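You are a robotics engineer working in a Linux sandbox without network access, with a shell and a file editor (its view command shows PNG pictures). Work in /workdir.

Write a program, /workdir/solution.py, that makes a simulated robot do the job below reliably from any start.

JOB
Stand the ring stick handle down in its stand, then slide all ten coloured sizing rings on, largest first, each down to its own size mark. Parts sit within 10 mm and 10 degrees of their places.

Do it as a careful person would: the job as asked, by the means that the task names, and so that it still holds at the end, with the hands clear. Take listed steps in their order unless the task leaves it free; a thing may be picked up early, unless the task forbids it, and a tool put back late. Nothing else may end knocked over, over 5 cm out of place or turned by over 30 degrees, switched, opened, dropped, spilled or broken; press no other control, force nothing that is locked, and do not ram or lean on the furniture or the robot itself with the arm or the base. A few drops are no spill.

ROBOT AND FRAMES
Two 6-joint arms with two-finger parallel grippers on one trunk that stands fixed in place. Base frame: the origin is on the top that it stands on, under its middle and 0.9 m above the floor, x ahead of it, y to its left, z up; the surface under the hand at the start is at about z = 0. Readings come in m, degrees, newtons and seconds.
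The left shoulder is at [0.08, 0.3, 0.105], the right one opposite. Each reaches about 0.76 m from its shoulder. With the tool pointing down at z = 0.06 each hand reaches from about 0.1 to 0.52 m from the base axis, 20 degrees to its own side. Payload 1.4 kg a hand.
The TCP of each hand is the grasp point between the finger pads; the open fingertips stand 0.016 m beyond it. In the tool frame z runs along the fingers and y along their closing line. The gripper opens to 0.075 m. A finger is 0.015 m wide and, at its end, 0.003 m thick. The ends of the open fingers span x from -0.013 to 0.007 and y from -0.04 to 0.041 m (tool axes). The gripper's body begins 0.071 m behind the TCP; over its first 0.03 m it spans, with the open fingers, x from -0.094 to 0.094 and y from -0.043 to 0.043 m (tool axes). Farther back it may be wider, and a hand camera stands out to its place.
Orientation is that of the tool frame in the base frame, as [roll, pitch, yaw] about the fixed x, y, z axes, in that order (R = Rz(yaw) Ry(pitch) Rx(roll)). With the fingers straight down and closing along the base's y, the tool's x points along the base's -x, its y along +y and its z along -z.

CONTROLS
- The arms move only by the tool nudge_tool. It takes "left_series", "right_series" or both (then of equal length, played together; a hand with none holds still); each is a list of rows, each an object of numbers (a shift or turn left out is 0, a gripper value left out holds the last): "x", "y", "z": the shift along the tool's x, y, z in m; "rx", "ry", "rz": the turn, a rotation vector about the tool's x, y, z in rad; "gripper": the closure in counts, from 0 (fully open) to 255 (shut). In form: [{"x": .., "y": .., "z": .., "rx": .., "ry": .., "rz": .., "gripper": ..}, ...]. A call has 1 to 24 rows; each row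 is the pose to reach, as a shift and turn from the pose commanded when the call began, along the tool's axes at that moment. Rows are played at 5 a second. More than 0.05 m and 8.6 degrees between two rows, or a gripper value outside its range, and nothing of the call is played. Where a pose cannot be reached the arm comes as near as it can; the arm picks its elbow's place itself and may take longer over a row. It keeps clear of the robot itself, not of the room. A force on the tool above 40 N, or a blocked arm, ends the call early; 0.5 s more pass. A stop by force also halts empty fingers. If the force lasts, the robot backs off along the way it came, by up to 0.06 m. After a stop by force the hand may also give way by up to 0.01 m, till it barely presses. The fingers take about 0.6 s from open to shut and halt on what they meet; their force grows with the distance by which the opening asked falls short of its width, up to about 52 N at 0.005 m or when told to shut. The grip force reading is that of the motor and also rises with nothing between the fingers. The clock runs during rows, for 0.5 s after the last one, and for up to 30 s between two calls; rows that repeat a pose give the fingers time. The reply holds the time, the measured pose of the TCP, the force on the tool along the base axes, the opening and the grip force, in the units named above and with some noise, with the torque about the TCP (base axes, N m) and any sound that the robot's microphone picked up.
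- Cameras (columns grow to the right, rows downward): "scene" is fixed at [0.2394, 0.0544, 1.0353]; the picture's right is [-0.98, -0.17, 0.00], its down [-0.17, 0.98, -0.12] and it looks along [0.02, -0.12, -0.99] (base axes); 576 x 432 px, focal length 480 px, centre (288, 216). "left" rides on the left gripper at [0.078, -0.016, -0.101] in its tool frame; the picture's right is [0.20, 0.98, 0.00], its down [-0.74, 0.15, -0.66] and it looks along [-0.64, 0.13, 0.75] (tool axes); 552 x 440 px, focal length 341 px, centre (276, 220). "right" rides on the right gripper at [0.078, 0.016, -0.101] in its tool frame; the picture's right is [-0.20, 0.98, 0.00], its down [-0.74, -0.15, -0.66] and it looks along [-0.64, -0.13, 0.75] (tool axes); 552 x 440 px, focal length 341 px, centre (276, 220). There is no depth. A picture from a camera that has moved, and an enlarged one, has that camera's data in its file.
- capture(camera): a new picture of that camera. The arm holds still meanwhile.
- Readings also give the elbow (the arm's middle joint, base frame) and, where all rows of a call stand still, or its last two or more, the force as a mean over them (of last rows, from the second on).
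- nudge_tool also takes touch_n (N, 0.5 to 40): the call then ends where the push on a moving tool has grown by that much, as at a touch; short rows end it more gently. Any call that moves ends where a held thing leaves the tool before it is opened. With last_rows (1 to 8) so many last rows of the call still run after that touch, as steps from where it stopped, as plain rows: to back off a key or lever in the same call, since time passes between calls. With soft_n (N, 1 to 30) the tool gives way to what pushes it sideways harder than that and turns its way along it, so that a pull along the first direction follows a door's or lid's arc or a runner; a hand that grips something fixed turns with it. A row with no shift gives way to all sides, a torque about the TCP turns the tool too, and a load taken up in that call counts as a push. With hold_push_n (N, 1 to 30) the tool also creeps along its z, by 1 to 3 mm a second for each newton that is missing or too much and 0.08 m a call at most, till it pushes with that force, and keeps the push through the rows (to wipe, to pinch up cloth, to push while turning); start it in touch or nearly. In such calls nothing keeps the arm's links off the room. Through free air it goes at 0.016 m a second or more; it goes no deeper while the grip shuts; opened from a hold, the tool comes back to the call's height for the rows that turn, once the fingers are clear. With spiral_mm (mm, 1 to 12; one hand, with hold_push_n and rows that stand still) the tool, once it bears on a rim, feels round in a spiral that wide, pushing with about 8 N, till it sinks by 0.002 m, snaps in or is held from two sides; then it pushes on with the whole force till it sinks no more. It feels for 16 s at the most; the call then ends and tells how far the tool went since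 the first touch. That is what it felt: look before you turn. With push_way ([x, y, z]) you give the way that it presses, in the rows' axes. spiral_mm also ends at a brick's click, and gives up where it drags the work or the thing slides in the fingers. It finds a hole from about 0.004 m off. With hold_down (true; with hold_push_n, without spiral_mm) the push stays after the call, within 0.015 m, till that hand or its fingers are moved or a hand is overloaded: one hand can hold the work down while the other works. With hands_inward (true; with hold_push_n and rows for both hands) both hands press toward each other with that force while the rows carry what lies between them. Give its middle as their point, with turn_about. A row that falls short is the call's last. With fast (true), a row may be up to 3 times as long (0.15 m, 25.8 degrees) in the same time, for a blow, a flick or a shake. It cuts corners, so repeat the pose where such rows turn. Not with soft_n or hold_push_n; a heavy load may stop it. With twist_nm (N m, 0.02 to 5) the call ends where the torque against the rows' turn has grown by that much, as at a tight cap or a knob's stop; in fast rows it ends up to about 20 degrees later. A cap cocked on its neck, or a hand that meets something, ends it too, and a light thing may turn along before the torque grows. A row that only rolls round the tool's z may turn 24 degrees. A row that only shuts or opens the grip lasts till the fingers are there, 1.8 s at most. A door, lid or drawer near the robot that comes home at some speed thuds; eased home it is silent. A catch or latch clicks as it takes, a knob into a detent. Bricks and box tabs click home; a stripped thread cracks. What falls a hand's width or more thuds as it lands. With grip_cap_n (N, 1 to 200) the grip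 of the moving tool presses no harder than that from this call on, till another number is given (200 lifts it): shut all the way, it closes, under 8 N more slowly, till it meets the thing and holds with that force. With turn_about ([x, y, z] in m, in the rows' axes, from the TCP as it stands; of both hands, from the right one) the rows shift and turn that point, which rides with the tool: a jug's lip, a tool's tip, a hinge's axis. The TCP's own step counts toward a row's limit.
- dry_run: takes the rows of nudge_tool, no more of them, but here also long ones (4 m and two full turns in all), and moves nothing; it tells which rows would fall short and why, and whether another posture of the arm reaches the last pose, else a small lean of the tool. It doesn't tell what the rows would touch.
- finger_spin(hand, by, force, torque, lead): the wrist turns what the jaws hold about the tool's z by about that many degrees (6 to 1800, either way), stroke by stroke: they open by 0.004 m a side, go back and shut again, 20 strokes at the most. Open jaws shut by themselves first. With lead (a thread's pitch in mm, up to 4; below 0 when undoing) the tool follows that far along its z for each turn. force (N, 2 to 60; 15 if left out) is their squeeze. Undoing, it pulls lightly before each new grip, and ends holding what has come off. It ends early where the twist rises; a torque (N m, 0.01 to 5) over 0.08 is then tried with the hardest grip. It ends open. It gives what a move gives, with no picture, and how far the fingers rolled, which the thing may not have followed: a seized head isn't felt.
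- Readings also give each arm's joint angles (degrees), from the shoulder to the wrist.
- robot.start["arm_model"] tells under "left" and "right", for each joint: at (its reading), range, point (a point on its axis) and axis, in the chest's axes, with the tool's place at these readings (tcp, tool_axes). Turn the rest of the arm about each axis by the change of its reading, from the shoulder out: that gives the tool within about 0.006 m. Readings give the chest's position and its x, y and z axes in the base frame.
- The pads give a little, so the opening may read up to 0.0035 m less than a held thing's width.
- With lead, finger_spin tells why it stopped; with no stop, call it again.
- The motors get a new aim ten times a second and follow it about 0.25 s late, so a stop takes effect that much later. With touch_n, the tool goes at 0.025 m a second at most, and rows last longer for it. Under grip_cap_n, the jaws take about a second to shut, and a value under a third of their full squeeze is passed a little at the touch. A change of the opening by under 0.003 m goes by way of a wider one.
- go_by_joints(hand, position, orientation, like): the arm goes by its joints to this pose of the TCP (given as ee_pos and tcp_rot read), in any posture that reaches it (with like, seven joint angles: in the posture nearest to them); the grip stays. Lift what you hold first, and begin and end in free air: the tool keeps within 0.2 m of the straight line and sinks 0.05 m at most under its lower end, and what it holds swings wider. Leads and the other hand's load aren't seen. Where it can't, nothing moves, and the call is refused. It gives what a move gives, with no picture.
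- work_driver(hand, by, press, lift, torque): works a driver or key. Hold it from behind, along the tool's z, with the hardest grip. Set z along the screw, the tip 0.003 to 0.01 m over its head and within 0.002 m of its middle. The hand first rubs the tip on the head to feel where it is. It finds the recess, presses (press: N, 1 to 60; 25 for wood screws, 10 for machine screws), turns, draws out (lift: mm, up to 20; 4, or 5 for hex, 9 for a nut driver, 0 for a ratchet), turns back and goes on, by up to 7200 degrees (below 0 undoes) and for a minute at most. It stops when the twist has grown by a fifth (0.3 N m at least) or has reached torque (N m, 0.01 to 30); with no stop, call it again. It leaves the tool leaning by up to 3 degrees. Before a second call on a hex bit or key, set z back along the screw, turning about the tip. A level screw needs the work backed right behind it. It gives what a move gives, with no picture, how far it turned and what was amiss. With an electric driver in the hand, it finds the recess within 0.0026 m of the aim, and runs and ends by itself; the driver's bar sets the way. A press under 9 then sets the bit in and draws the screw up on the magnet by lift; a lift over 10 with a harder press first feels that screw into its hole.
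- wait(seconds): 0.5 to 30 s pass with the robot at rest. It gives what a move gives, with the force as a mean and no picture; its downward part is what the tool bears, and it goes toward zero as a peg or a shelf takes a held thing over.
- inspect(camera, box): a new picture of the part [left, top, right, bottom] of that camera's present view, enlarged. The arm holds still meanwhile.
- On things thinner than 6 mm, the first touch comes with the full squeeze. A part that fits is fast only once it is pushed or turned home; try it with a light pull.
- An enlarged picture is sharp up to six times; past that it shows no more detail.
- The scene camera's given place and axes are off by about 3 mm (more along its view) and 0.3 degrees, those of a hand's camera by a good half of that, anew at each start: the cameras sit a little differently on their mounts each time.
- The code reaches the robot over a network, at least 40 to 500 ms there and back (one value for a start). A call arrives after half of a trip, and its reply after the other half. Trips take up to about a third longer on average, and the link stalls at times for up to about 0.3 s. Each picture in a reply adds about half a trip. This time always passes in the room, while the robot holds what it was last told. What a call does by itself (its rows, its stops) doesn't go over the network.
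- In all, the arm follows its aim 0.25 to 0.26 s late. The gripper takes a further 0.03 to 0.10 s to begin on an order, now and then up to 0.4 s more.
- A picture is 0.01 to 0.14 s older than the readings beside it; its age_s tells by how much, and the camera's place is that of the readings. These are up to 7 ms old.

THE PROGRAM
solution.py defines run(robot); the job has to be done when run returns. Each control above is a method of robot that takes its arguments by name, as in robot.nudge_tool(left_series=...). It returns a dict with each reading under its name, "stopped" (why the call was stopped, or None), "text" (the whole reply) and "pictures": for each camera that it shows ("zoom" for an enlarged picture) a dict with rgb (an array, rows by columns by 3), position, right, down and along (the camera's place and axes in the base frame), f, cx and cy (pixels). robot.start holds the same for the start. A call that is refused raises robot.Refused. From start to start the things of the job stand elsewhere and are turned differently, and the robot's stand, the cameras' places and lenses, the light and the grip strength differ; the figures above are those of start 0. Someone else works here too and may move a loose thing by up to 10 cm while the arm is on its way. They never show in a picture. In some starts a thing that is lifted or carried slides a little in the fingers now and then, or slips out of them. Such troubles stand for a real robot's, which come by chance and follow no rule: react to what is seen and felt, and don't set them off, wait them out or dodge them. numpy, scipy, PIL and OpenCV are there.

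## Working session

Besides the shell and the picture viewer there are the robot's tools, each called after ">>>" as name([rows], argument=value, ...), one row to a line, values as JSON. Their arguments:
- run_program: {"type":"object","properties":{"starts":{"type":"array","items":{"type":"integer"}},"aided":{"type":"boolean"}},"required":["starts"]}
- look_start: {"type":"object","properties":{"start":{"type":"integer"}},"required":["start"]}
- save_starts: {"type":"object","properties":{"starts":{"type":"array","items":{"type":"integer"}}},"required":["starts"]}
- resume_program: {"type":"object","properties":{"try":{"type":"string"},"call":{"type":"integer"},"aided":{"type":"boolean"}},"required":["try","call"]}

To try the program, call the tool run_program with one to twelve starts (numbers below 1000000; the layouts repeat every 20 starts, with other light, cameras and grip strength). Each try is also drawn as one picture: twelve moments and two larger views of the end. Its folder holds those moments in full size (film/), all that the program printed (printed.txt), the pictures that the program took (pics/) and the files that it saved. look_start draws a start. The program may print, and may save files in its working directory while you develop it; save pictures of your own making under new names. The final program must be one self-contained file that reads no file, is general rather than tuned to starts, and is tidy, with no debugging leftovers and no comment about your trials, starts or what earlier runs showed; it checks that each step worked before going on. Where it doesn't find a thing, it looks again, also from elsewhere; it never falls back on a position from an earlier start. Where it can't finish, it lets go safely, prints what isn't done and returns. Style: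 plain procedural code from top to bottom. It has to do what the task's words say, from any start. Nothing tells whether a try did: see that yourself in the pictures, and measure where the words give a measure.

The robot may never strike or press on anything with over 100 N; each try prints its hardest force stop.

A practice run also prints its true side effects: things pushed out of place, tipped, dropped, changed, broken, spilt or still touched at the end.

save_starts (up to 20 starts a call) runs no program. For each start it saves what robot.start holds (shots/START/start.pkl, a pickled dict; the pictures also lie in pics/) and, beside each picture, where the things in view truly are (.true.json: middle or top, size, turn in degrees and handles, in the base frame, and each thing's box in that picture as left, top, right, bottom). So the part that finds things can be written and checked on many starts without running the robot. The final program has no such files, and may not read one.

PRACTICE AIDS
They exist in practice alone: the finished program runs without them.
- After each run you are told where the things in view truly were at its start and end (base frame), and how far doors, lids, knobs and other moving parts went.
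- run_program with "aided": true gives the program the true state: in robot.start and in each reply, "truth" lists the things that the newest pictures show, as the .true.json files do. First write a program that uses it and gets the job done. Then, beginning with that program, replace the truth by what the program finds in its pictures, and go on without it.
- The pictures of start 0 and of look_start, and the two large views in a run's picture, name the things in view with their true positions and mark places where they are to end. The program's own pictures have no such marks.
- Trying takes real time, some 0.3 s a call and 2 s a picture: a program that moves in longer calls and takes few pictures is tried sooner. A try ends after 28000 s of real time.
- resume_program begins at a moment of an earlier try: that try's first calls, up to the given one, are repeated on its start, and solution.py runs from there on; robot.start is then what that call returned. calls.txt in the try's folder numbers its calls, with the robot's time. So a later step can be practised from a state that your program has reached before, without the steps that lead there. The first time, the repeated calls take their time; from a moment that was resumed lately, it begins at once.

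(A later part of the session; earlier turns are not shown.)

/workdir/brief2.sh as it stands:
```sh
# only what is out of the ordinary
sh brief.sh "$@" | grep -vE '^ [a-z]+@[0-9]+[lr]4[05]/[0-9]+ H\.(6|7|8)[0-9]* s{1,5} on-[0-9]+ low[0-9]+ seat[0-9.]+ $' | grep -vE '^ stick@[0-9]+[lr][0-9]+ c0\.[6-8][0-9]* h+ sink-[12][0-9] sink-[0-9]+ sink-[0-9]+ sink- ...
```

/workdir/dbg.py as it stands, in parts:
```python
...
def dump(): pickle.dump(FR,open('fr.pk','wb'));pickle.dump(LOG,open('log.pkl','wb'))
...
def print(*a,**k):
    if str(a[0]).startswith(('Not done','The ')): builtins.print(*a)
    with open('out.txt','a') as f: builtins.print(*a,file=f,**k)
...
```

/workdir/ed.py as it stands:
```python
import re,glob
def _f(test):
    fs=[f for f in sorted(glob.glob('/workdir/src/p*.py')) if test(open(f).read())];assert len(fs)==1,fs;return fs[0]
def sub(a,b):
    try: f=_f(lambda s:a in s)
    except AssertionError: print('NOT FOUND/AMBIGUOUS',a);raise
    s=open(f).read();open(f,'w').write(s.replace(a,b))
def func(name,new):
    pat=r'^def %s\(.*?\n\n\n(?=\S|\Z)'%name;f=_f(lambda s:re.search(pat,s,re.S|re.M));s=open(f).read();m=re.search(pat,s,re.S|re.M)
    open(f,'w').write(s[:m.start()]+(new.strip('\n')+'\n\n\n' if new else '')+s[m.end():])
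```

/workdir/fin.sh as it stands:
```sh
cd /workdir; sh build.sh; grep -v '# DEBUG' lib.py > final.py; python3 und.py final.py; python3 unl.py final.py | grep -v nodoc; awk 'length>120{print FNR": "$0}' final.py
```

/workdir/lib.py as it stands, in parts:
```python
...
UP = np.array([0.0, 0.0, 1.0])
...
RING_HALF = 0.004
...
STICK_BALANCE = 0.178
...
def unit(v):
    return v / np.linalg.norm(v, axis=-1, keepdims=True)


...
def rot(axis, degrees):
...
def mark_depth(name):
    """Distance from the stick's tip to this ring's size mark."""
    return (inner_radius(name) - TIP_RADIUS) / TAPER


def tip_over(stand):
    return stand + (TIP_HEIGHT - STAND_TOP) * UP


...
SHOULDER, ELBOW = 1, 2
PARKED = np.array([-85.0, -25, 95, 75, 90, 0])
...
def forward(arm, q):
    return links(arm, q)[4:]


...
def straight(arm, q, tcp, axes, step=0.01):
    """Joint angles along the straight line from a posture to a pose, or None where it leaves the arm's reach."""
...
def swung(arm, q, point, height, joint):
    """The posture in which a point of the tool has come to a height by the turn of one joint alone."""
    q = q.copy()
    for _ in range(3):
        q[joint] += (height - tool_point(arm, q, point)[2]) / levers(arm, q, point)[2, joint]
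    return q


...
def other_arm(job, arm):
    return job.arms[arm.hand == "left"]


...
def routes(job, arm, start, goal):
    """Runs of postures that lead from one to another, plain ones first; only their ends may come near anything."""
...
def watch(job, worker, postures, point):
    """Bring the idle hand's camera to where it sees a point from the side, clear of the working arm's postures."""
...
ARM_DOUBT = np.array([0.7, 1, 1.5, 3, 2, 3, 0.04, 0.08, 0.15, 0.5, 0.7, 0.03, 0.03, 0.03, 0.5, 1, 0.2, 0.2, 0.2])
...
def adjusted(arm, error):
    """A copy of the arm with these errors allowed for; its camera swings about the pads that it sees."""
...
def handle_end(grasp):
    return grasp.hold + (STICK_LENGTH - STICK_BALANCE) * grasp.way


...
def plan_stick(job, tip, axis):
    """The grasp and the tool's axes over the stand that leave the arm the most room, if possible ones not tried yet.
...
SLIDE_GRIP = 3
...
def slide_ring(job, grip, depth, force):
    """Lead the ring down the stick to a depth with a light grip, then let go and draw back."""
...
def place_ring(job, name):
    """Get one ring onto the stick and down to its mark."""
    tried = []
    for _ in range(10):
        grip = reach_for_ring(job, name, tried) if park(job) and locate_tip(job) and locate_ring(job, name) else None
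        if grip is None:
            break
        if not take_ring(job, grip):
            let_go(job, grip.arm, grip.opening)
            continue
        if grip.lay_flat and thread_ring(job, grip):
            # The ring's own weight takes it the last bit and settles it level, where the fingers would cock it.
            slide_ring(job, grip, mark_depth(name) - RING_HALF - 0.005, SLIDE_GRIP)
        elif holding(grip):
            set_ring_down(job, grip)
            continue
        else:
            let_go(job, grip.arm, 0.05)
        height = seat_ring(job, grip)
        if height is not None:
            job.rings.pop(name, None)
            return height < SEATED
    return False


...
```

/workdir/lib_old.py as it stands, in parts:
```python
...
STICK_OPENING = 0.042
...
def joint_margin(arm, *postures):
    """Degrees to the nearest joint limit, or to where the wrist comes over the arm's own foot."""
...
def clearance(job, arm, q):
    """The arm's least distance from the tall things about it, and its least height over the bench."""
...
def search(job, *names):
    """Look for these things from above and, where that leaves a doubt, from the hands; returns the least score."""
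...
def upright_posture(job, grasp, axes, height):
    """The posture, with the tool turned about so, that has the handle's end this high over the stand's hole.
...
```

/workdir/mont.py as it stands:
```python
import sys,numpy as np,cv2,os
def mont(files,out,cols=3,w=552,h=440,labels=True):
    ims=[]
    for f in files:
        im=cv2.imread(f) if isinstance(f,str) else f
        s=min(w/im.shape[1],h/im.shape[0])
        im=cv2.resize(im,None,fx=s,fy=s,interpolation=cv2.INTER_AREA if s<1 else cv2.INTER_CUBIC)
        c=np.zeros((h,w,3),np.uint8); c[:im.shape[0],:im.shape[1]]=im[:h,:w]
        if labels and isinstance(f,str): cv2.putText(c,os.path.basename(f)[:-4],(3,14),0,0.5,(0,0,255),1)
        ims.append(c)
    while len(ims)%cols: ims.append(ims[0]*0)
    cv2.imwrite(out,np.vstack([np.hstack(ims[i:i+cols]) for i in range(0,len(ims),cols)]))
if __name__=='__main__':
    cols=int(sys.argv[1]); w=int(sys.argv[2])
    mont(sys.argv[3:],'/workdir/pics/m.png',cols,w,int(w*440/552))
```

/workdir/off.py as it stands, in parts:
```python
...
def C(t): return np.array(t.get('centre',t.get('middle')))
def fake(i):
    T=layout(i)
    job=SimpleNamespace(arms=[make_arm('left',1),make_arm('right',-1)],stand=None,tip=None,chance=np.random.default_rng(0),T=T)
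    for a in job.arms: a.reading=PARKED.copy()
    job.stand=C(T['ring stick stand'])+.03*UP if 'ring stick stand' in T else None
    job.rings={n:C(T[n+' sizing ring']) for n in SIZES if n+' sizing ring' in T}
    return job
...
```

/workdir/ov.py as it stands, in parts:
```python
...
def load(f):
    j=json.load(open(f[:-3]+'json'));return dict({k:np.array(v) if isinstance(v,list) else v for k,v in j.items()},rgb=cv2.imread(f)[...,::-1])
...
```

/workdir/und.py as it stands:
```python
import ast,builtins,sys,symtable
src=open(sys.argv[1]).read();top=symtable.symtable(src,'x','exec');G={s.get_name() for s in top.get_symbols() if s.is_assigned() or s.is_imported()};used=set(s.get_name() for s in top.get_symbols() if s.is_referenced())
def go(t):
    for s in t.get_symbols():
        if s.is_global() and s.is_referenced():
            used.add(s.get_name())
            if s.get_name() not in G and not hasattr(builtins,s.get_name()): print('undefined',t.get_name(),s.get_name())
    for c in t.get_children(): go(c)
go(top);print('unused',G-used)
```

```bash
cd /workdir; cat > t19.py <<'E'
from off import *
import lib_old,re,sys
S={}
for f in sorted(glob.glob('runs/0[2-4]*/log.pkl')):
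    n=int(re.search(r'start(\d+)',f).group(1))%20
    try: L=pickle.load(open(f,'rb'))
    except Exception as e: continue
    for e in L:
        if e['tag']=='collar': S[n]=(e['stand'],e['stick']);break
pickle.dump(S,open('sticks.pk','wb'))
print(sorted(S))
for i in sorted(S):
    job=fake(i);job.entries=[]
    job.robot=SimpleNamespace(start=pickle.load(open(f'shots/{i}/start.pkl','rb')))
    job.stand,(tip,axis)=S[i]
    for a in job.arms: a.width=STICK_OPENING
    o=[i,job.stand[:2],(tip+.178*axis)[:2]]
    for P in (lib_old.plan_stick,plan_stick):
        g,ax=P(job,tip,axis)
        if ax is None: o.append('RELOC');continue
        Q=[upright_posture(job,g,ax,h) for h in (.035,-.055)]
        o.append('| %s t%d %s room%d gap%s'%(g.arm.hand[0],g.tilt,Q[0].round().astype(int),joint_margin(g.arm,g.q,*Q),[round(clearance(job,g.arm,q)[0]*1e3) for q in Q]))
    print(*o)
E
python3 t19.py
```

```text
[0, 1, 2, 3, 4, 5, 6, 7, 8, 9, 10, 11, 12, 13, 14, 15, 16, 17, 18, 19]
0 [0.352 0.085] [ 0.524 -0.038] | l t32 [ 9 11 98 68 33 98] room19 gap[127, 46] | l t32 [ 9 11 98 68 33 98] room19 gap[127, 46]
1 [0.337 0.033] [ 0.52  -0.138] | r t32 [  72   25   80   68  147 -104] room14 gap[56, 46] | r t32 [  72   25   80   68  147 -104] room14 gap[56, 46]
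2 [0.353 0.068] [ 0.519 -0.337] | r t25 [ 30  36  69  69  26 102] room13 gap[113, 42] | r t25 [ 30  36  69  69  26 102] room13 gap[113, 42]
3 [0.295 0.022] [ 0.469 -0.138] | r t32 [29 20 87 71 33 98] room17 gap[127, 46] | r t32 [29 20 87 71 33 98] room17 gap[127, 46]
4 [0.34  0.126] [ 0.519 -0.088] | l t38 [ 60   4 102  72 141 -98] room15 gap[109, 49] | l t38 [ 60   4 102  72 141 -98] room15 gap[109, 49]
5 [ 0.373 -0.144] [0.47  0.011] | r t32 [ -1   9 101  69  33  97] room18 gap[127, 46] | r t32 [ -1   9 101  69  33  97] room18 gap[127, 46]
6 [0.583 0.208] [0.521 0.067] | l t32 [ -8  51  39  77  34 112] room5 gap[127, 46] | l t32 [ -8  51  39  77  34 112] room5 gap[127, 46]
7 [0.347 0.084] [ 0.47  -0.088] | l t32 [ 10  10 100  67  33  99] room18 gap[127, 46] | l t32 [ 10  10 100  67  33  99] room18 gap[127, 46]
8 [0.309 0.025] [ 0.471 -0.09 ] | l t32 [  74   12   98   66  147 -101] room16 gap[48, 41] | l t32 [  74   12   98   66  147 -101] room16 gap[48, 41]
9 [ 0.364 -0.024] [ 0.52  -0.238] | r t32 [ 66  23  83  73 147 -98] room15 gap[84, 46] | r t32 [ 66  23  83  73 147 -98] room15 gap[84, 46]
10 [ 0.396 -0.11 ] [0.47  0.064] | r t32 [ 4 17 91 70 33 98] room18 gap[127, 46] | r t32 [ 4 17 91 70 33 98] room18 gap[127, 46]
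11 [0.385 0.275] [0.521 0.066] | l t32 [-26   2 108  67  33  98] room19 gap[127, 46] | l t32 [-26   2 108  67  33  98] room19 gap[127, 46]
12 [ 0.347 -0.037] [ 0.521 -0.138] | r t32 [17 20 88 74 33 95] room14 gap[127, 46] | r t32 [17 20 88 74 33 95] room14 gap[127, 46]
13 [0.34  0.147] [0.472 0.014] | l t32 [ -2   2 109  70  33  95] room18 gap[127, 46] | l t32 [ -2   2 109  70  33  95] room18 gap[127, 46]
14 [0.474 0.044] [ 0.521 -0.037] | l t32 [  51   39   59   74  147 -106] room12 gap[127, 46] | l t32 [  51   39   59   74  147 -106] room12 gap[127, 46]
15 [0.366 0.138] [0.468 0.013] | l t32 [ 56   8 103  68 147 -97] room19 gap[124, 46] | l t32 [ 56   8 103  68 147 -97] room19 gap[124, 46]
16 [0.443 0.045] [ 0.522 -0.038] | l t32 [ 13  32  70  71  33 104] room13 gap[127, 46] | l t32 [ 13  32  70  71  33 104] room13 gap[127, 46]
17 [0.421 0.155] [ 0.518 -0.088] | l t38 [ -2  15  89  70  39 103] room14 gap[137, 48] | l t38 [ -2  15  89  70  39 103] room14 gap[137, 48]
18 [ 0.284 -0.092] [0.47  0.014] | r t32 [ 75  -4 114  66 146 -99] room18 gap[44, 36] | r t32 [ 75  -4 114  66 146 -99] room18 gap[44, 36]
19 [0.353 0.128] [ 0.469 -0.087] | l t32 [  59    4  107   65  146 -101] room17 gap[113, 46] | l t32 [  59    4  107   65  146 -101] room17 gap[113, 46]
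```

```bash
cd /workdir; cat > mc1.py <<'E'
from off import *
import sys,lib
S=pickle.load(open('sticks.pk','rb'))
seed=int(sys.argv[1]);rng=np.random.default_rng(seed)
ST={i:pickle.load(open(f'shots/{i}/start.pkl','rb')) for i in S}
def disc(r):
    a=rng.uniform(0,2*np.pi);return r*np.array([np.cos(a),np.sin(a),0])
bad=0
for it in range(int(sys.argv[2])):
    i=it%20
    job=fake(i);job.entries=[];job.robot=SimpleNamespace(start=ST[i])
    job.arms=[adjusted(a,rng.normal(0,.8,len(ARM_DOUBT))*ARM_DOUBT*np.r_[np.ones(11),.3,.3,.2,np.ones(5)]) for a in job.arms]
    for a in job.arms: a.width=STICK_OPENING;a.reading=PARKED-a.offsets
    stand,(tip,axis)=S[i]
    if i==6: stand=C(job.T['ring stick stand'])+.03*UP
    mode=rng.integers(3)
    job.stand=stand+disc(rng.uniform(.05,.1) if mode==1 else rng.uniform(0,.01))
    mid=tip+.145*axis+disc(rng.uniform(.05,.1) if mode==2 else rng.uniform(0,.01))
    axis=rot('z',rng.uniform(-10,10))@axis;tip=mid-.145*axis
    g,ax=plan_stick(job,tip,axis)
    o=[]
    def tr(t,arm,a,b):
        if not(joint_margin(arm,b)>1 and clearance(job,arm,b)[0]>0): o.append(t+':GOAL');return
        p=next(routes(job,arm,a,b),None)
        if p is None or len(p)>3: o.append('%s:%s(c%.0f/%.0f)'%(t,p and len(p),clearance(job,arm,a)[0]*1e3,clearance(job,arm,b)[0]*1e3))
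    if g is None: o.append('NOGRASP')
    elif ax is None: o.append('RELOC')
    else:
        arm=g.arm
        tr('over',arm,PARKED,swung(arm,g.q,g.hold,.05,SHOULDER))
        arm.width=.021
        arm.load = np.array([[*(g.hold + (f - STICK_BALANCE) * g.way), 0.014] for f in np.linspace(0.01, 0.278, 13)])
        tr('carry',arm,swung(arm,g.q,g.hold,.1,SHOULDER),upright_posture(job,g,ax,.035))
        m=joint_margin(arm,*[upright_posture(job,g,ax,h) for h in (.026,.012,0,-.017,-.026,-.04,-.058)])
        if m<2: o.append('sink%.0f'%m)
        arm.reading=upright_posture(job,g,ax,.026)-arm.offsets
        lib.travel=lambda job,a,q,*k: next(routes(job,a,PARKED,q),None) is not None and setattr(a,'reading',q-a.offsets) is None
        if not watch(job,arm,[arm.reading,swung(arm,arm.reading,handle_end(g),.01,SHOULDER)],job.stand): o.append('NOWATCH')
        arm.load=arm.load[:0];arm.width=.055
        q=upright_posture(job,g,ax,-.05)
        tcp,axes=forward(arm,q);back=-unit(axes[:,2]*[1,1,0])
        for share in (1,.75,.5,.3):
            path=straight(arm,q,tcp+share*.07*back,axes)
            if path is not None: q=path[-1];break
        else: share=0
        if share<.75: o.append('back%.2f'%share)
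        job.tip=tip_over(job.stand)
        oth=other_arm(job,arm);oth.reading=PARKED-oth.offsets
        tr('park',arm,q,PARKED)
    if o: print(i,mode,job.stand[:2],mid[:2],g and g.arm.hand,*o,flush=True)
print('done')
E
(timeout 560 python3 mc1.py 1 300 > mc_a.txt 2>&1 &  timeout 560 python3 mc1.py 2 300 > mc_b.txt 2>&1; wait); cat mc_a.txt mc_b.txt
```

```text
0 1 [0.402 0.02 ] [ 0.491 -0.032] right NOWATCH
1 0 [0.338 0.031] [ 0.488 -0.138] right NOWATCH
2 0 [0.352 0.07 ] [ 0.485 -0.334] right NOWATCH
6 1 [0.658 0.188] [0.491 0.063] left RELOC
2 2 [0.355 0.069] [ 0.43  -0.395] right NOWATCH
6 1 [0.651 0.235] [0.488 0.068] left RELOC
7 0 [0.348 0.087] [ 0.436 -0.09 ] left park:4(c29/112)
9 2 [ 0.369 -0.025] [ 0.422 -0.192] right NOWATCH
17 0 [0.424 0.162] [ 0.491 -0.096] right RELOC
1 0 [0.337 0.035] [ 0.486 -0.137] right NOWATCH
2 2 [0.361 0.067] [ 0.438 -0.312] right NOWATCH
12 2 [ 0.347 -0.031] [ 0.556 -0.081] right NOWATCH
16 1 [ 0.371 -0.004] [ 0.487 -0.038] right NOWATCH
4 2 [0.335 0.132] [ 0.424 -0.105] left park:5(c19/127)
8 1 [0.386 0.029] [ 0.438 -0.096] right NOWATCH park:6(c32/114)
9 0 [ 0.365 -0.027] [ 0.485 -0.233] right NOWATCH park:5(c29/112)
8 1 [0.346 0.102] [ 0.441 -0.089] left park:6(c29/103)
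9 0 [ 0.366 -0.02 ] [ 0.49  -0.233] right park:6(c29/117)
12 0 [ 0.346 -0.043] [ 0.49  -0.145] right NOWATCH
7 1 [ 0.352 -0.008] [ 0.438 -0.092] right NOWATCH
9 2 [ 0.358 -0.024] [ 0.505 -0.316] right park:4(c21/119)
10 1 [ 0.355 -0.023] [0.441 0.065] right NOWATCH
17 1 [0.345 0.148] [ 0.486 -0.087] right NOWATCH
1 2 [0.337 0.035] [ 0.408 -0.152] right NOWATCH
3 0 [0.302 0.023] [ 0.434 -0.147] right NOWATCH
1 1 [0.369 0.119] [ 0.494 -0.143] right NOWATCH
2 2 [0.358 0.069] [ 0.525 -0.248] right NOWATCH
12 0 [ 0.352 -0.037] [ 0.492 -0.129] right park:5(c18/123)
14 2 [0.47  0.041] [ 0.54  -0.096] right NOWATCH
2 0 [0.351 0.067] [ 0.485 -0.341] right NOWATCH
4 1 [0.346 0.07 ] [ 0.488 -0.087] right NOWATCH park:4(c2/121)
7 0 [0.346 0.083] [ 0.439 -0.082] left park:5(c27/110)
8 2 [0.314 0.017] [ 0.5   -0.157] right NOWATCH
17 2 [0.417 0.148] [ 0.567 -0.08 ] right RELOC
3 0 [0.295 0.029] [ 0.436 -0.138] right NOWATCH
4 2 [0.34  0.127] [ 0.56  -0.133] right NOWATCH
1 2 [0.331 0.029] [ 0.448 -0.078] left NOWATCH
6 1 [0.622 0.146] [0.488 0.075] left RELOC
8 0 [0.31  0.025] [ 0.436 -0.092] right NOWATCH
13 2 [0.337 0.149] [ 0.356 -0.021] left park:5(c31/121)
18 1 [ 0.325 -0.014] [0.434 0.011] right NOWATCH park:4(c-4/123)
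19 2 [0.357 0.12 ] [ 0.444 -0.168] right NOWATCH
2 2 [0.353 0.068] [ 0.477 -0.388] right NOWATCH park:5(c7/116)
12 0 [ 0.34  -0.036] [ 0.491 -0.142] right NOWATCH
14 2 [0.473 0.047] [ 0.584 -0.021] None NOGRASP
18 1 [ 0.322 -0.165] [0.44  0.004] right park:7(c22/123)
16 1 [0.503 0.022] [ 0.486 -0.037] None NOGRASP
done
0 1 [0.409 0.04 ] [ 0.494 -0.043] right NOWATCH
2 2 [0.346 0.072] [ 0.408 -0.397] right NOWATCH
7 1 [0.328 0.138] [ 0.435 -0.09 ] left park:7(c22/116)
9 2 [ 0.363 -0.032] [ 0.556 -0.217] right park:4(c28/119)
12 2 [ 0.349 -0.034] [ 0.558 -0.089] right NOWATCH
16 2 [0.441 0.042] [0.551 0.014] None NOGRASP
17 2 [0.42  0.145] [ 0.481 -0.188] right RELOC
3 1 [0.395 0.029] [ 0.436 -0.143] right NOWATCH
4 1 [0.409 0.096] [ 0.485 -0.087] right NOWATCH
14 1 [ 0.486 -0.027] [ 0.482 -0.032] None NOGRASP
1 2 [0.338 0.032] [ 0.502 -0.082] right NOWATCH
2 0 [0.352 0.078] [ 0.485 -0.337] right NOWATCH
3 1 [0.321 0.098] [ 0.438 -0.141] right NOWATCH
9 1 [ 0.341 -0.11 ] [ 0.482 -0.237] right park:7(c24/133)
17 0 [0.426 0.151] [ 0.487 -0.087] right RELOC
4 0 [0.343 0.128] [ 0.487 -0.083] right NOWATCH
9 0 [ 0.364 -0.024] [ 0.486 -0.239] right NOWATCH park:6(c28/119)
0 2 [0.346 0.081] [0.446 0.015] left park:4(c26/121)
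2 0 [0.349 0.067] [ 0.49  -0.338] right NOWATCH
4 1 [0.348 0.028] [ 0.489 -0.089] right NOWATCH
7 0 [0.352 0.091] [ 0.442 -0.095] left park:5(c32/112)
9 2 [ 0.358 -0.018] [ 0.452 -0.163] right NOWATCH
12 2 [ 0.342 -0.032] [ 0.437 -0.124] right park:6(c9/117)
0 2 [0.354 0.087] [ 0.467 -0.099] right NOWATCH
4 2 [0.343 0.119] [ 0.539 -0.055] right NOWATCH
17 1 [0.512 0.155] [ 0.485 -0.088] right RELOC
9 2 [ 0.363 -0.026] [ 0.527 -0.27 ] right park:5(c27/125)
12 2 [ 0.354 -0.04 ] [ 0.505 -0.088] right park:5(c23/126)
14 2 [0.475 0.043] [0.456 0.008] None NOGRASP
0 1 [0.351 0.024] [ 0.49  -0.039] right NOWATCH park:5(c7/115)
12 0 [ 0.347 -0.037] [ 0.485 -0.141] right NOWATCH park:None(c18/117)
14 1 [0.558 0.016] [ 0.481 -0.033] right RELOC
17 2 [0.425 0.152] [ 0.548 -0.124] right RELOC
7 0 [0.347 0.084] [ 0.434 -0.091] right NOWATCH
2 2 [0.351 0.074] [ 0.54  -0.268] right NOWATCH
4 2 [0.333 0.12 ] [ 0.557 -0.082] right NOWATCH
7 2 [0.347 0.084] [ 0.366 -0.078] left park:6(c27/102)
2 2 [0.353 0.059] [ 0.548 -0.297] right NOWATCH
6 2 [0.573 0.204] [0.538 0.147] None NOGRASP
9 0 [ 0.362 -0.024] [ 0.493 -0.24 ] right NOWATCH park:6(c23/124)
12 1 [0.363 0.03 ] [ 0.491 -0.143] right NOWATCH
15 1 [0.361 0.085] [0.437 0.017] right NOWATCH
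17 2 [0.42  0.155] [ 0.557 -0.036] right RELOC
1 0 [0.335 0.032] [ 0.483 -0.129] right NOWATCH
2 2 [0.346 0.061] [ 0.581 -0.356] right NOWATCH
10 2 [ 0.396 -0.109] [0.518 0.113] left NOWATCH park:5(c13/134)
12 1 [0.373 0.035] [ 0.485 -0.129] right NOWATCH
17 1 [0.357 0.175] [ 0.493 -0.086] right NOWATCH
18 1 [ 0.267 -0.187] [0.432 0.016] right park:None(c23/132)
1 2 [0.334 0.032] [ 0.456 -0.208] right NOWATCH
2 1 [0.407 0.046] [ 0.488 -0.336] right NOWATCH
4 0 [0.338 0.126] [ 0.495 -0.087] left park:4(c30/117)
9 2 [ 0.358 -0.029] [ 0.534 -0.157] right NOWATCH park:5(c28/119)
1 2 [0.336 0.033] [ 0.435 -0.144] right NOWATCH
12 2 [ 0.347 -0.036] [ 0.529 -0.195] right NOWATCH
done
```

```bash
cd /workdir; sh brief2.sh runs/046_* | cut -c1-400 | head -60; cat lib.py dbg.py > solution.py
```

```text
runs/046_start118  
 stick@166l32 c0.77 NOROUTE <lay stick [0.468 0.014 0.011] [ 1.    -0.004  0.029]> TIP0.0 TIP0.0 SURVEY 
 stick@225l32 c0.65 NOROUTE <lay stick [0.47  0.014 0.011] [ 1.    -0.003  0.029]> TIP0.0 TIP0.0 SURVEY 
 stick@284l32 c0.79 NOROUTE <lay stick [0.473 0.013 0.011] [ 1.    -0.     0.029]> TIP0.0 TIP0.0 SURVEY 
 stick@341l32 c0.77 NOROUTE <lay stick [0.35  0.18  0.011] [0.506 0.862 0.029]> TIP0.0 TIP0.0 SURVEY 
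 stick@397l32 c0.75 NOROUTE <lay stick [0.44  0.    0.011] [ 0.483 -0.875  0.029]> TIP0.0 TIP0.0 SURVEY 
 stick@454l32 c0.52 TIP0.0 TIP0.0 <Not done: the stick is not seen standing in its stand.> <Not done: these rings are not at their marks: blue, orange, green, pink, black, red, white, purple, yellow, te> <END [-117, -131, -144, -158, -172, -185, -199, -212, -2
runs/046_start119  
 orange@245l45/33 H.67 MISS 
 teal@583l45/6 H.82 ssss on-11 low9 seat6.7 <END [4, 3, 4, 3, 3, 4, 4, 6, 5, 8]>
runs/046_start125  
 stick@166r32 c0.78 hhhh sink-2 hhhh sink-14 sink-25 sink-38 sink-47 
 pink@371r40/13 D D D NOROUTE 
 pink@375r45/14 D D D NOROUTE 
 pink@378r45/15 D D D NOROUTE 
 pink@381r40/16 D D D NOROUTE 
 white@502r45/0 H.76 sss on-10 low17 . seat3.8 
 teal@651r45/0 H.84 ssss on-10 low8 seat5.0 <END [6, 3, 4, 4, 4, 4, 4, 5, 4, 5]>
runs/046_start126  
 pink@351l45/45 H.7 s on5 sss on-10 low18 seat2.4 
 teal@649l45/46 H.79 sssss on-8 low20 seat2.5 <END [4, 5, 4, 4, 4, 6, 4, 4, 5, 4]>
runs/046_start132  
 teal@632r45/6 H.8 ss on-9 low9 seat7.8 <END [3, 3, 5, 4, 4, 5, 4, 5, 4, 8]>
runs/046_start133  
 orange@272l40/2 H.72 ss on-8 low16 seat2.4  
 black@489l25/67 H.68 ss on-11 low19 seat1.4 
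 purple@614l45/20 H.49 
 purple@629r45/48 H.88 <set down [ 0.38  -0.09   0.004] 0.0> 
 teal@735l45/0 H.84 sss on-12 low9 seat6.9 <END [3, 4, 3, 3, 3, 3, 4, 4, 3, 7]>
runs/046_start134  
 green@308l45/79 H.73 <set down [ 0.29  -0.06   0.004] 0.0> 
 teal@625l45/25 H.8 sss on-14 low16 seat2.9 <END [4, 3, 3, 4, 3, 4, 4, 5, 5, 4]>
runs/046_start135  
 black@381l25/41 H.66 s on-9 low19 seat4.9 
 teal@591l45/0 H.8 sss on-10 low9 seat6.8 <END [3, 2, 4, 4, 3, 4, 4, 5, 4, 8]>
runs/046_start136  
 white@497l45/15 H.73 sss on-13 low17 seat-2.2 
 teal@626l45/23 H.82 sss on-6 low10 seat4.9 <END [3, 3, 5, 4, 3, 4, 4, 5, 4, 5]>
runs/046_start137  
 teal@623l45/0 H.77 sss on-9 low8 seat5.5 <END [4, 3, 3, 4, 4, 5, 4, 5, 4, 7]>
runs/046_start138  
 stick@166l32 c0.79 NOROUTE <lay stick [0.47  0.014 0.011] [1.    0.005 0.029]> TIP0.19 TIP0.19 SURVEY 
 stick@225l32 c0.8 NOROUTE <lay stick [0.473 0.013 0.011] [1.    0.005 0.029]> TIP0.19 TIP0.19 SURVEY 
 stick@284l32 c0.78 NOROUTE <lay stick [0.35  0.18  0.011] [0.494 0.869 0.029]> TIP0.18 TIP0.19 SURVEY 
 stick@340l32 c0.76 NOROUTE <lay stick [0.44  0.    0.011] [ 0.51  -0.859  0.029]> TIP0.19 TIP0.19 SURVEY 
 stick@397l32 c0.79 NOROUTE <lay stick [ 0.443 -0.006  0.011] [ 0.51  -0.859  0.029]> TIP0.19 TIP0.19 SURVEY 
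 stick@456l32 c0.78 NOROUTE <lay stick [ 0.445 -0.01   0.011] [ 0.507 -0.862  0.029]> TIP0.18 TIP0.19 <Not done: the stick is not seen standing in its stand.> <Not done: these rings are not at their marks: blue, orange, green, pink, black, red, white, purple, 
runs/046_start139  
 teal@638l45/6 H.83 ss on-12 low9 seat6.5 <END [4, 6, 4, 4, 3, 4, 5, 5, 4, 7]>
```

```bash
cd /workdir; cat > st1.py <<'E'
import re,glob,sys,collections
names="blue orange green pink black red white purple yellow teal".split()
D=collections.defaultdict(list)
for f in sorted(sum([glob.glob(p+'/out.txt') for p in sys.argv[1:]],[])):
    t=open(f).read()
    m=re.search(r'END (\[.*\])',t)
    if not m: continue
    E=eval(m.group(1));cur=None;lows=collections.defaultdict(list)
    for l in t.splitlines():
        if l.startswith('== '): cur=l.split()[1]
        if l.startswith('   low'): lows[cur].append(float(re.findall(r'-?\d+\.?\d*',l)[2]))
    for n,e in zip(names,E):
        if len(lows[n])==1 and e is not None and e>-20: D[n].append((round(lows[n][0]),e))
        elif len(lows[n])>1: print(f,n,lows[n],e)
for n in names: print(n,' '.join('%d>%d'%x for x in sorted(D[n])))
E
python3 st1.py 'runs/041_*' 'runs/046_*' 'runs/03[7-9]_*'; grep -h -B3 -A1 "seat" runs/046_start132/out.txt | tail -12 | cut -c1-200
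```

```text
runs/041_start80/out.txt teal [10.1, 9.6] 7
runs/041_start87/out.txt white [10.4, 6.6] 7
runs/041_start87/out.txt teal [9.3, 8.1] 8
blue 10>3 10>6 11>4 11>4 11>4 11>4 12>3 13>3 13>4 13>4 14>3 14>4 14>4 15>3 15>3 16>3 16>4 16>4 18>3 18>3 19>4 19>4
orange 9>4 11>4 12>4 12>5 12>6 12>6 13>3 13>3 13>4 14>2 14>3 14>3 15>3 15>3 16>3 16>3 16>3 16>3 16>4 17>3 18>3 20>3
green 9>5 10>4 10>4 10>5 11>4 12>4 13>4 14>4 14>4 14>6 15>3 15>3 16>3 16>4 16>4 17>3 17>4 17>5 17>7 19>3 19>4 21>3
pink 9>4 10>4 11>4 11>4 14>4 14>4 15>4 15>4 15>5 16>3 16>3 16>4 16>4 17>3 17>4 17>4 17>4 18>4 18>4 19>4 22>3 23>4
black 9>4 10>5 14>3 14>4 16>3 16>3 16>4 16>4 16>4 17>3 17>4 18>3 18>3 18>3 18>3 18>5 19>3 19>3 19>4 20>3 21>3 22>4
red 10>6 11>5 12>5 13>4 14>6 15>4 15>6 16>4 18>3 18>4 18>6 19>4 19>4 19>4 20>3 20>4 20>4 21>4 22>4 23>4 23>4 26>2
white 11>5 12>4 13>4 15>4 16>4 16>4 16>6 17>4 18>3 18>4 18>4 18>4 19>4 19>4 20>3 20>4 20>4 20>4 22>3 23>3 23>3
purple 10>5 10>5 10>5 11>5 12>4 12>5 12>6 12>7 12>7 14>3 14>7 15>5 15>5 17>4 17>5 19>4 19>4 19>4 20>4 22>4 22>5 22>5
yellow 10>3 11>5 12>4 13>4 13>4 13>4 13>4 13>4 13>4 13>5 13>5 13>5 14>4 14>5 14>6 14>7 15>4 15>5 16>4 17>4 18>4 18>5
teal 8>5 8>8 8>8 9>5 9>5 9>5 9>5 9>7 9>7 9>7 9>8 9>8 9>8 10>7 10>8 11>5 12>7 17>4 17>5 21>4
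--
      line_up [0.4]
   on [ -2.9  -1.7 -11.4]
   low [ 1.3 -0.2 12.3] 72.2 0.0192
   seat 1.21 [4.5] [  0.   0. -68.]/1 2
   anchor [ 0.01  0.01 -0.   -0.02 -0.01  0.  ] [-0.02 -0.13 -0.09 -0.02  0.04  0.06]
--
      line_up [0.2]
   on [-2.6 -1.4 -9.5]
   low [-0.1 -0.9  9.2] 58.7 0.0179
   seat 1.22 [7.8] [  0.   0. -51.]/2 2
   anchor [-0.    0.01 -0.   -0.02  0.   -0.  ] [-0.01 -0.13 -0.1  -0.04 -0.    0.04]
```

```bash
cd /workdir; python3 - <<'E'
from ed import *
sub("slide_ring(job, grip, mark_depth(name) - RING_HALF - 0.005, SLIDE_GRIP)","slide_ring(job, grip, mark_depth(name) - RING_HALF - 0.01, SLIDE_GRIP)")
E
sh fin.sh; cat lib.py dbg.py > solution.py
```

```text
unused {'run'}
```

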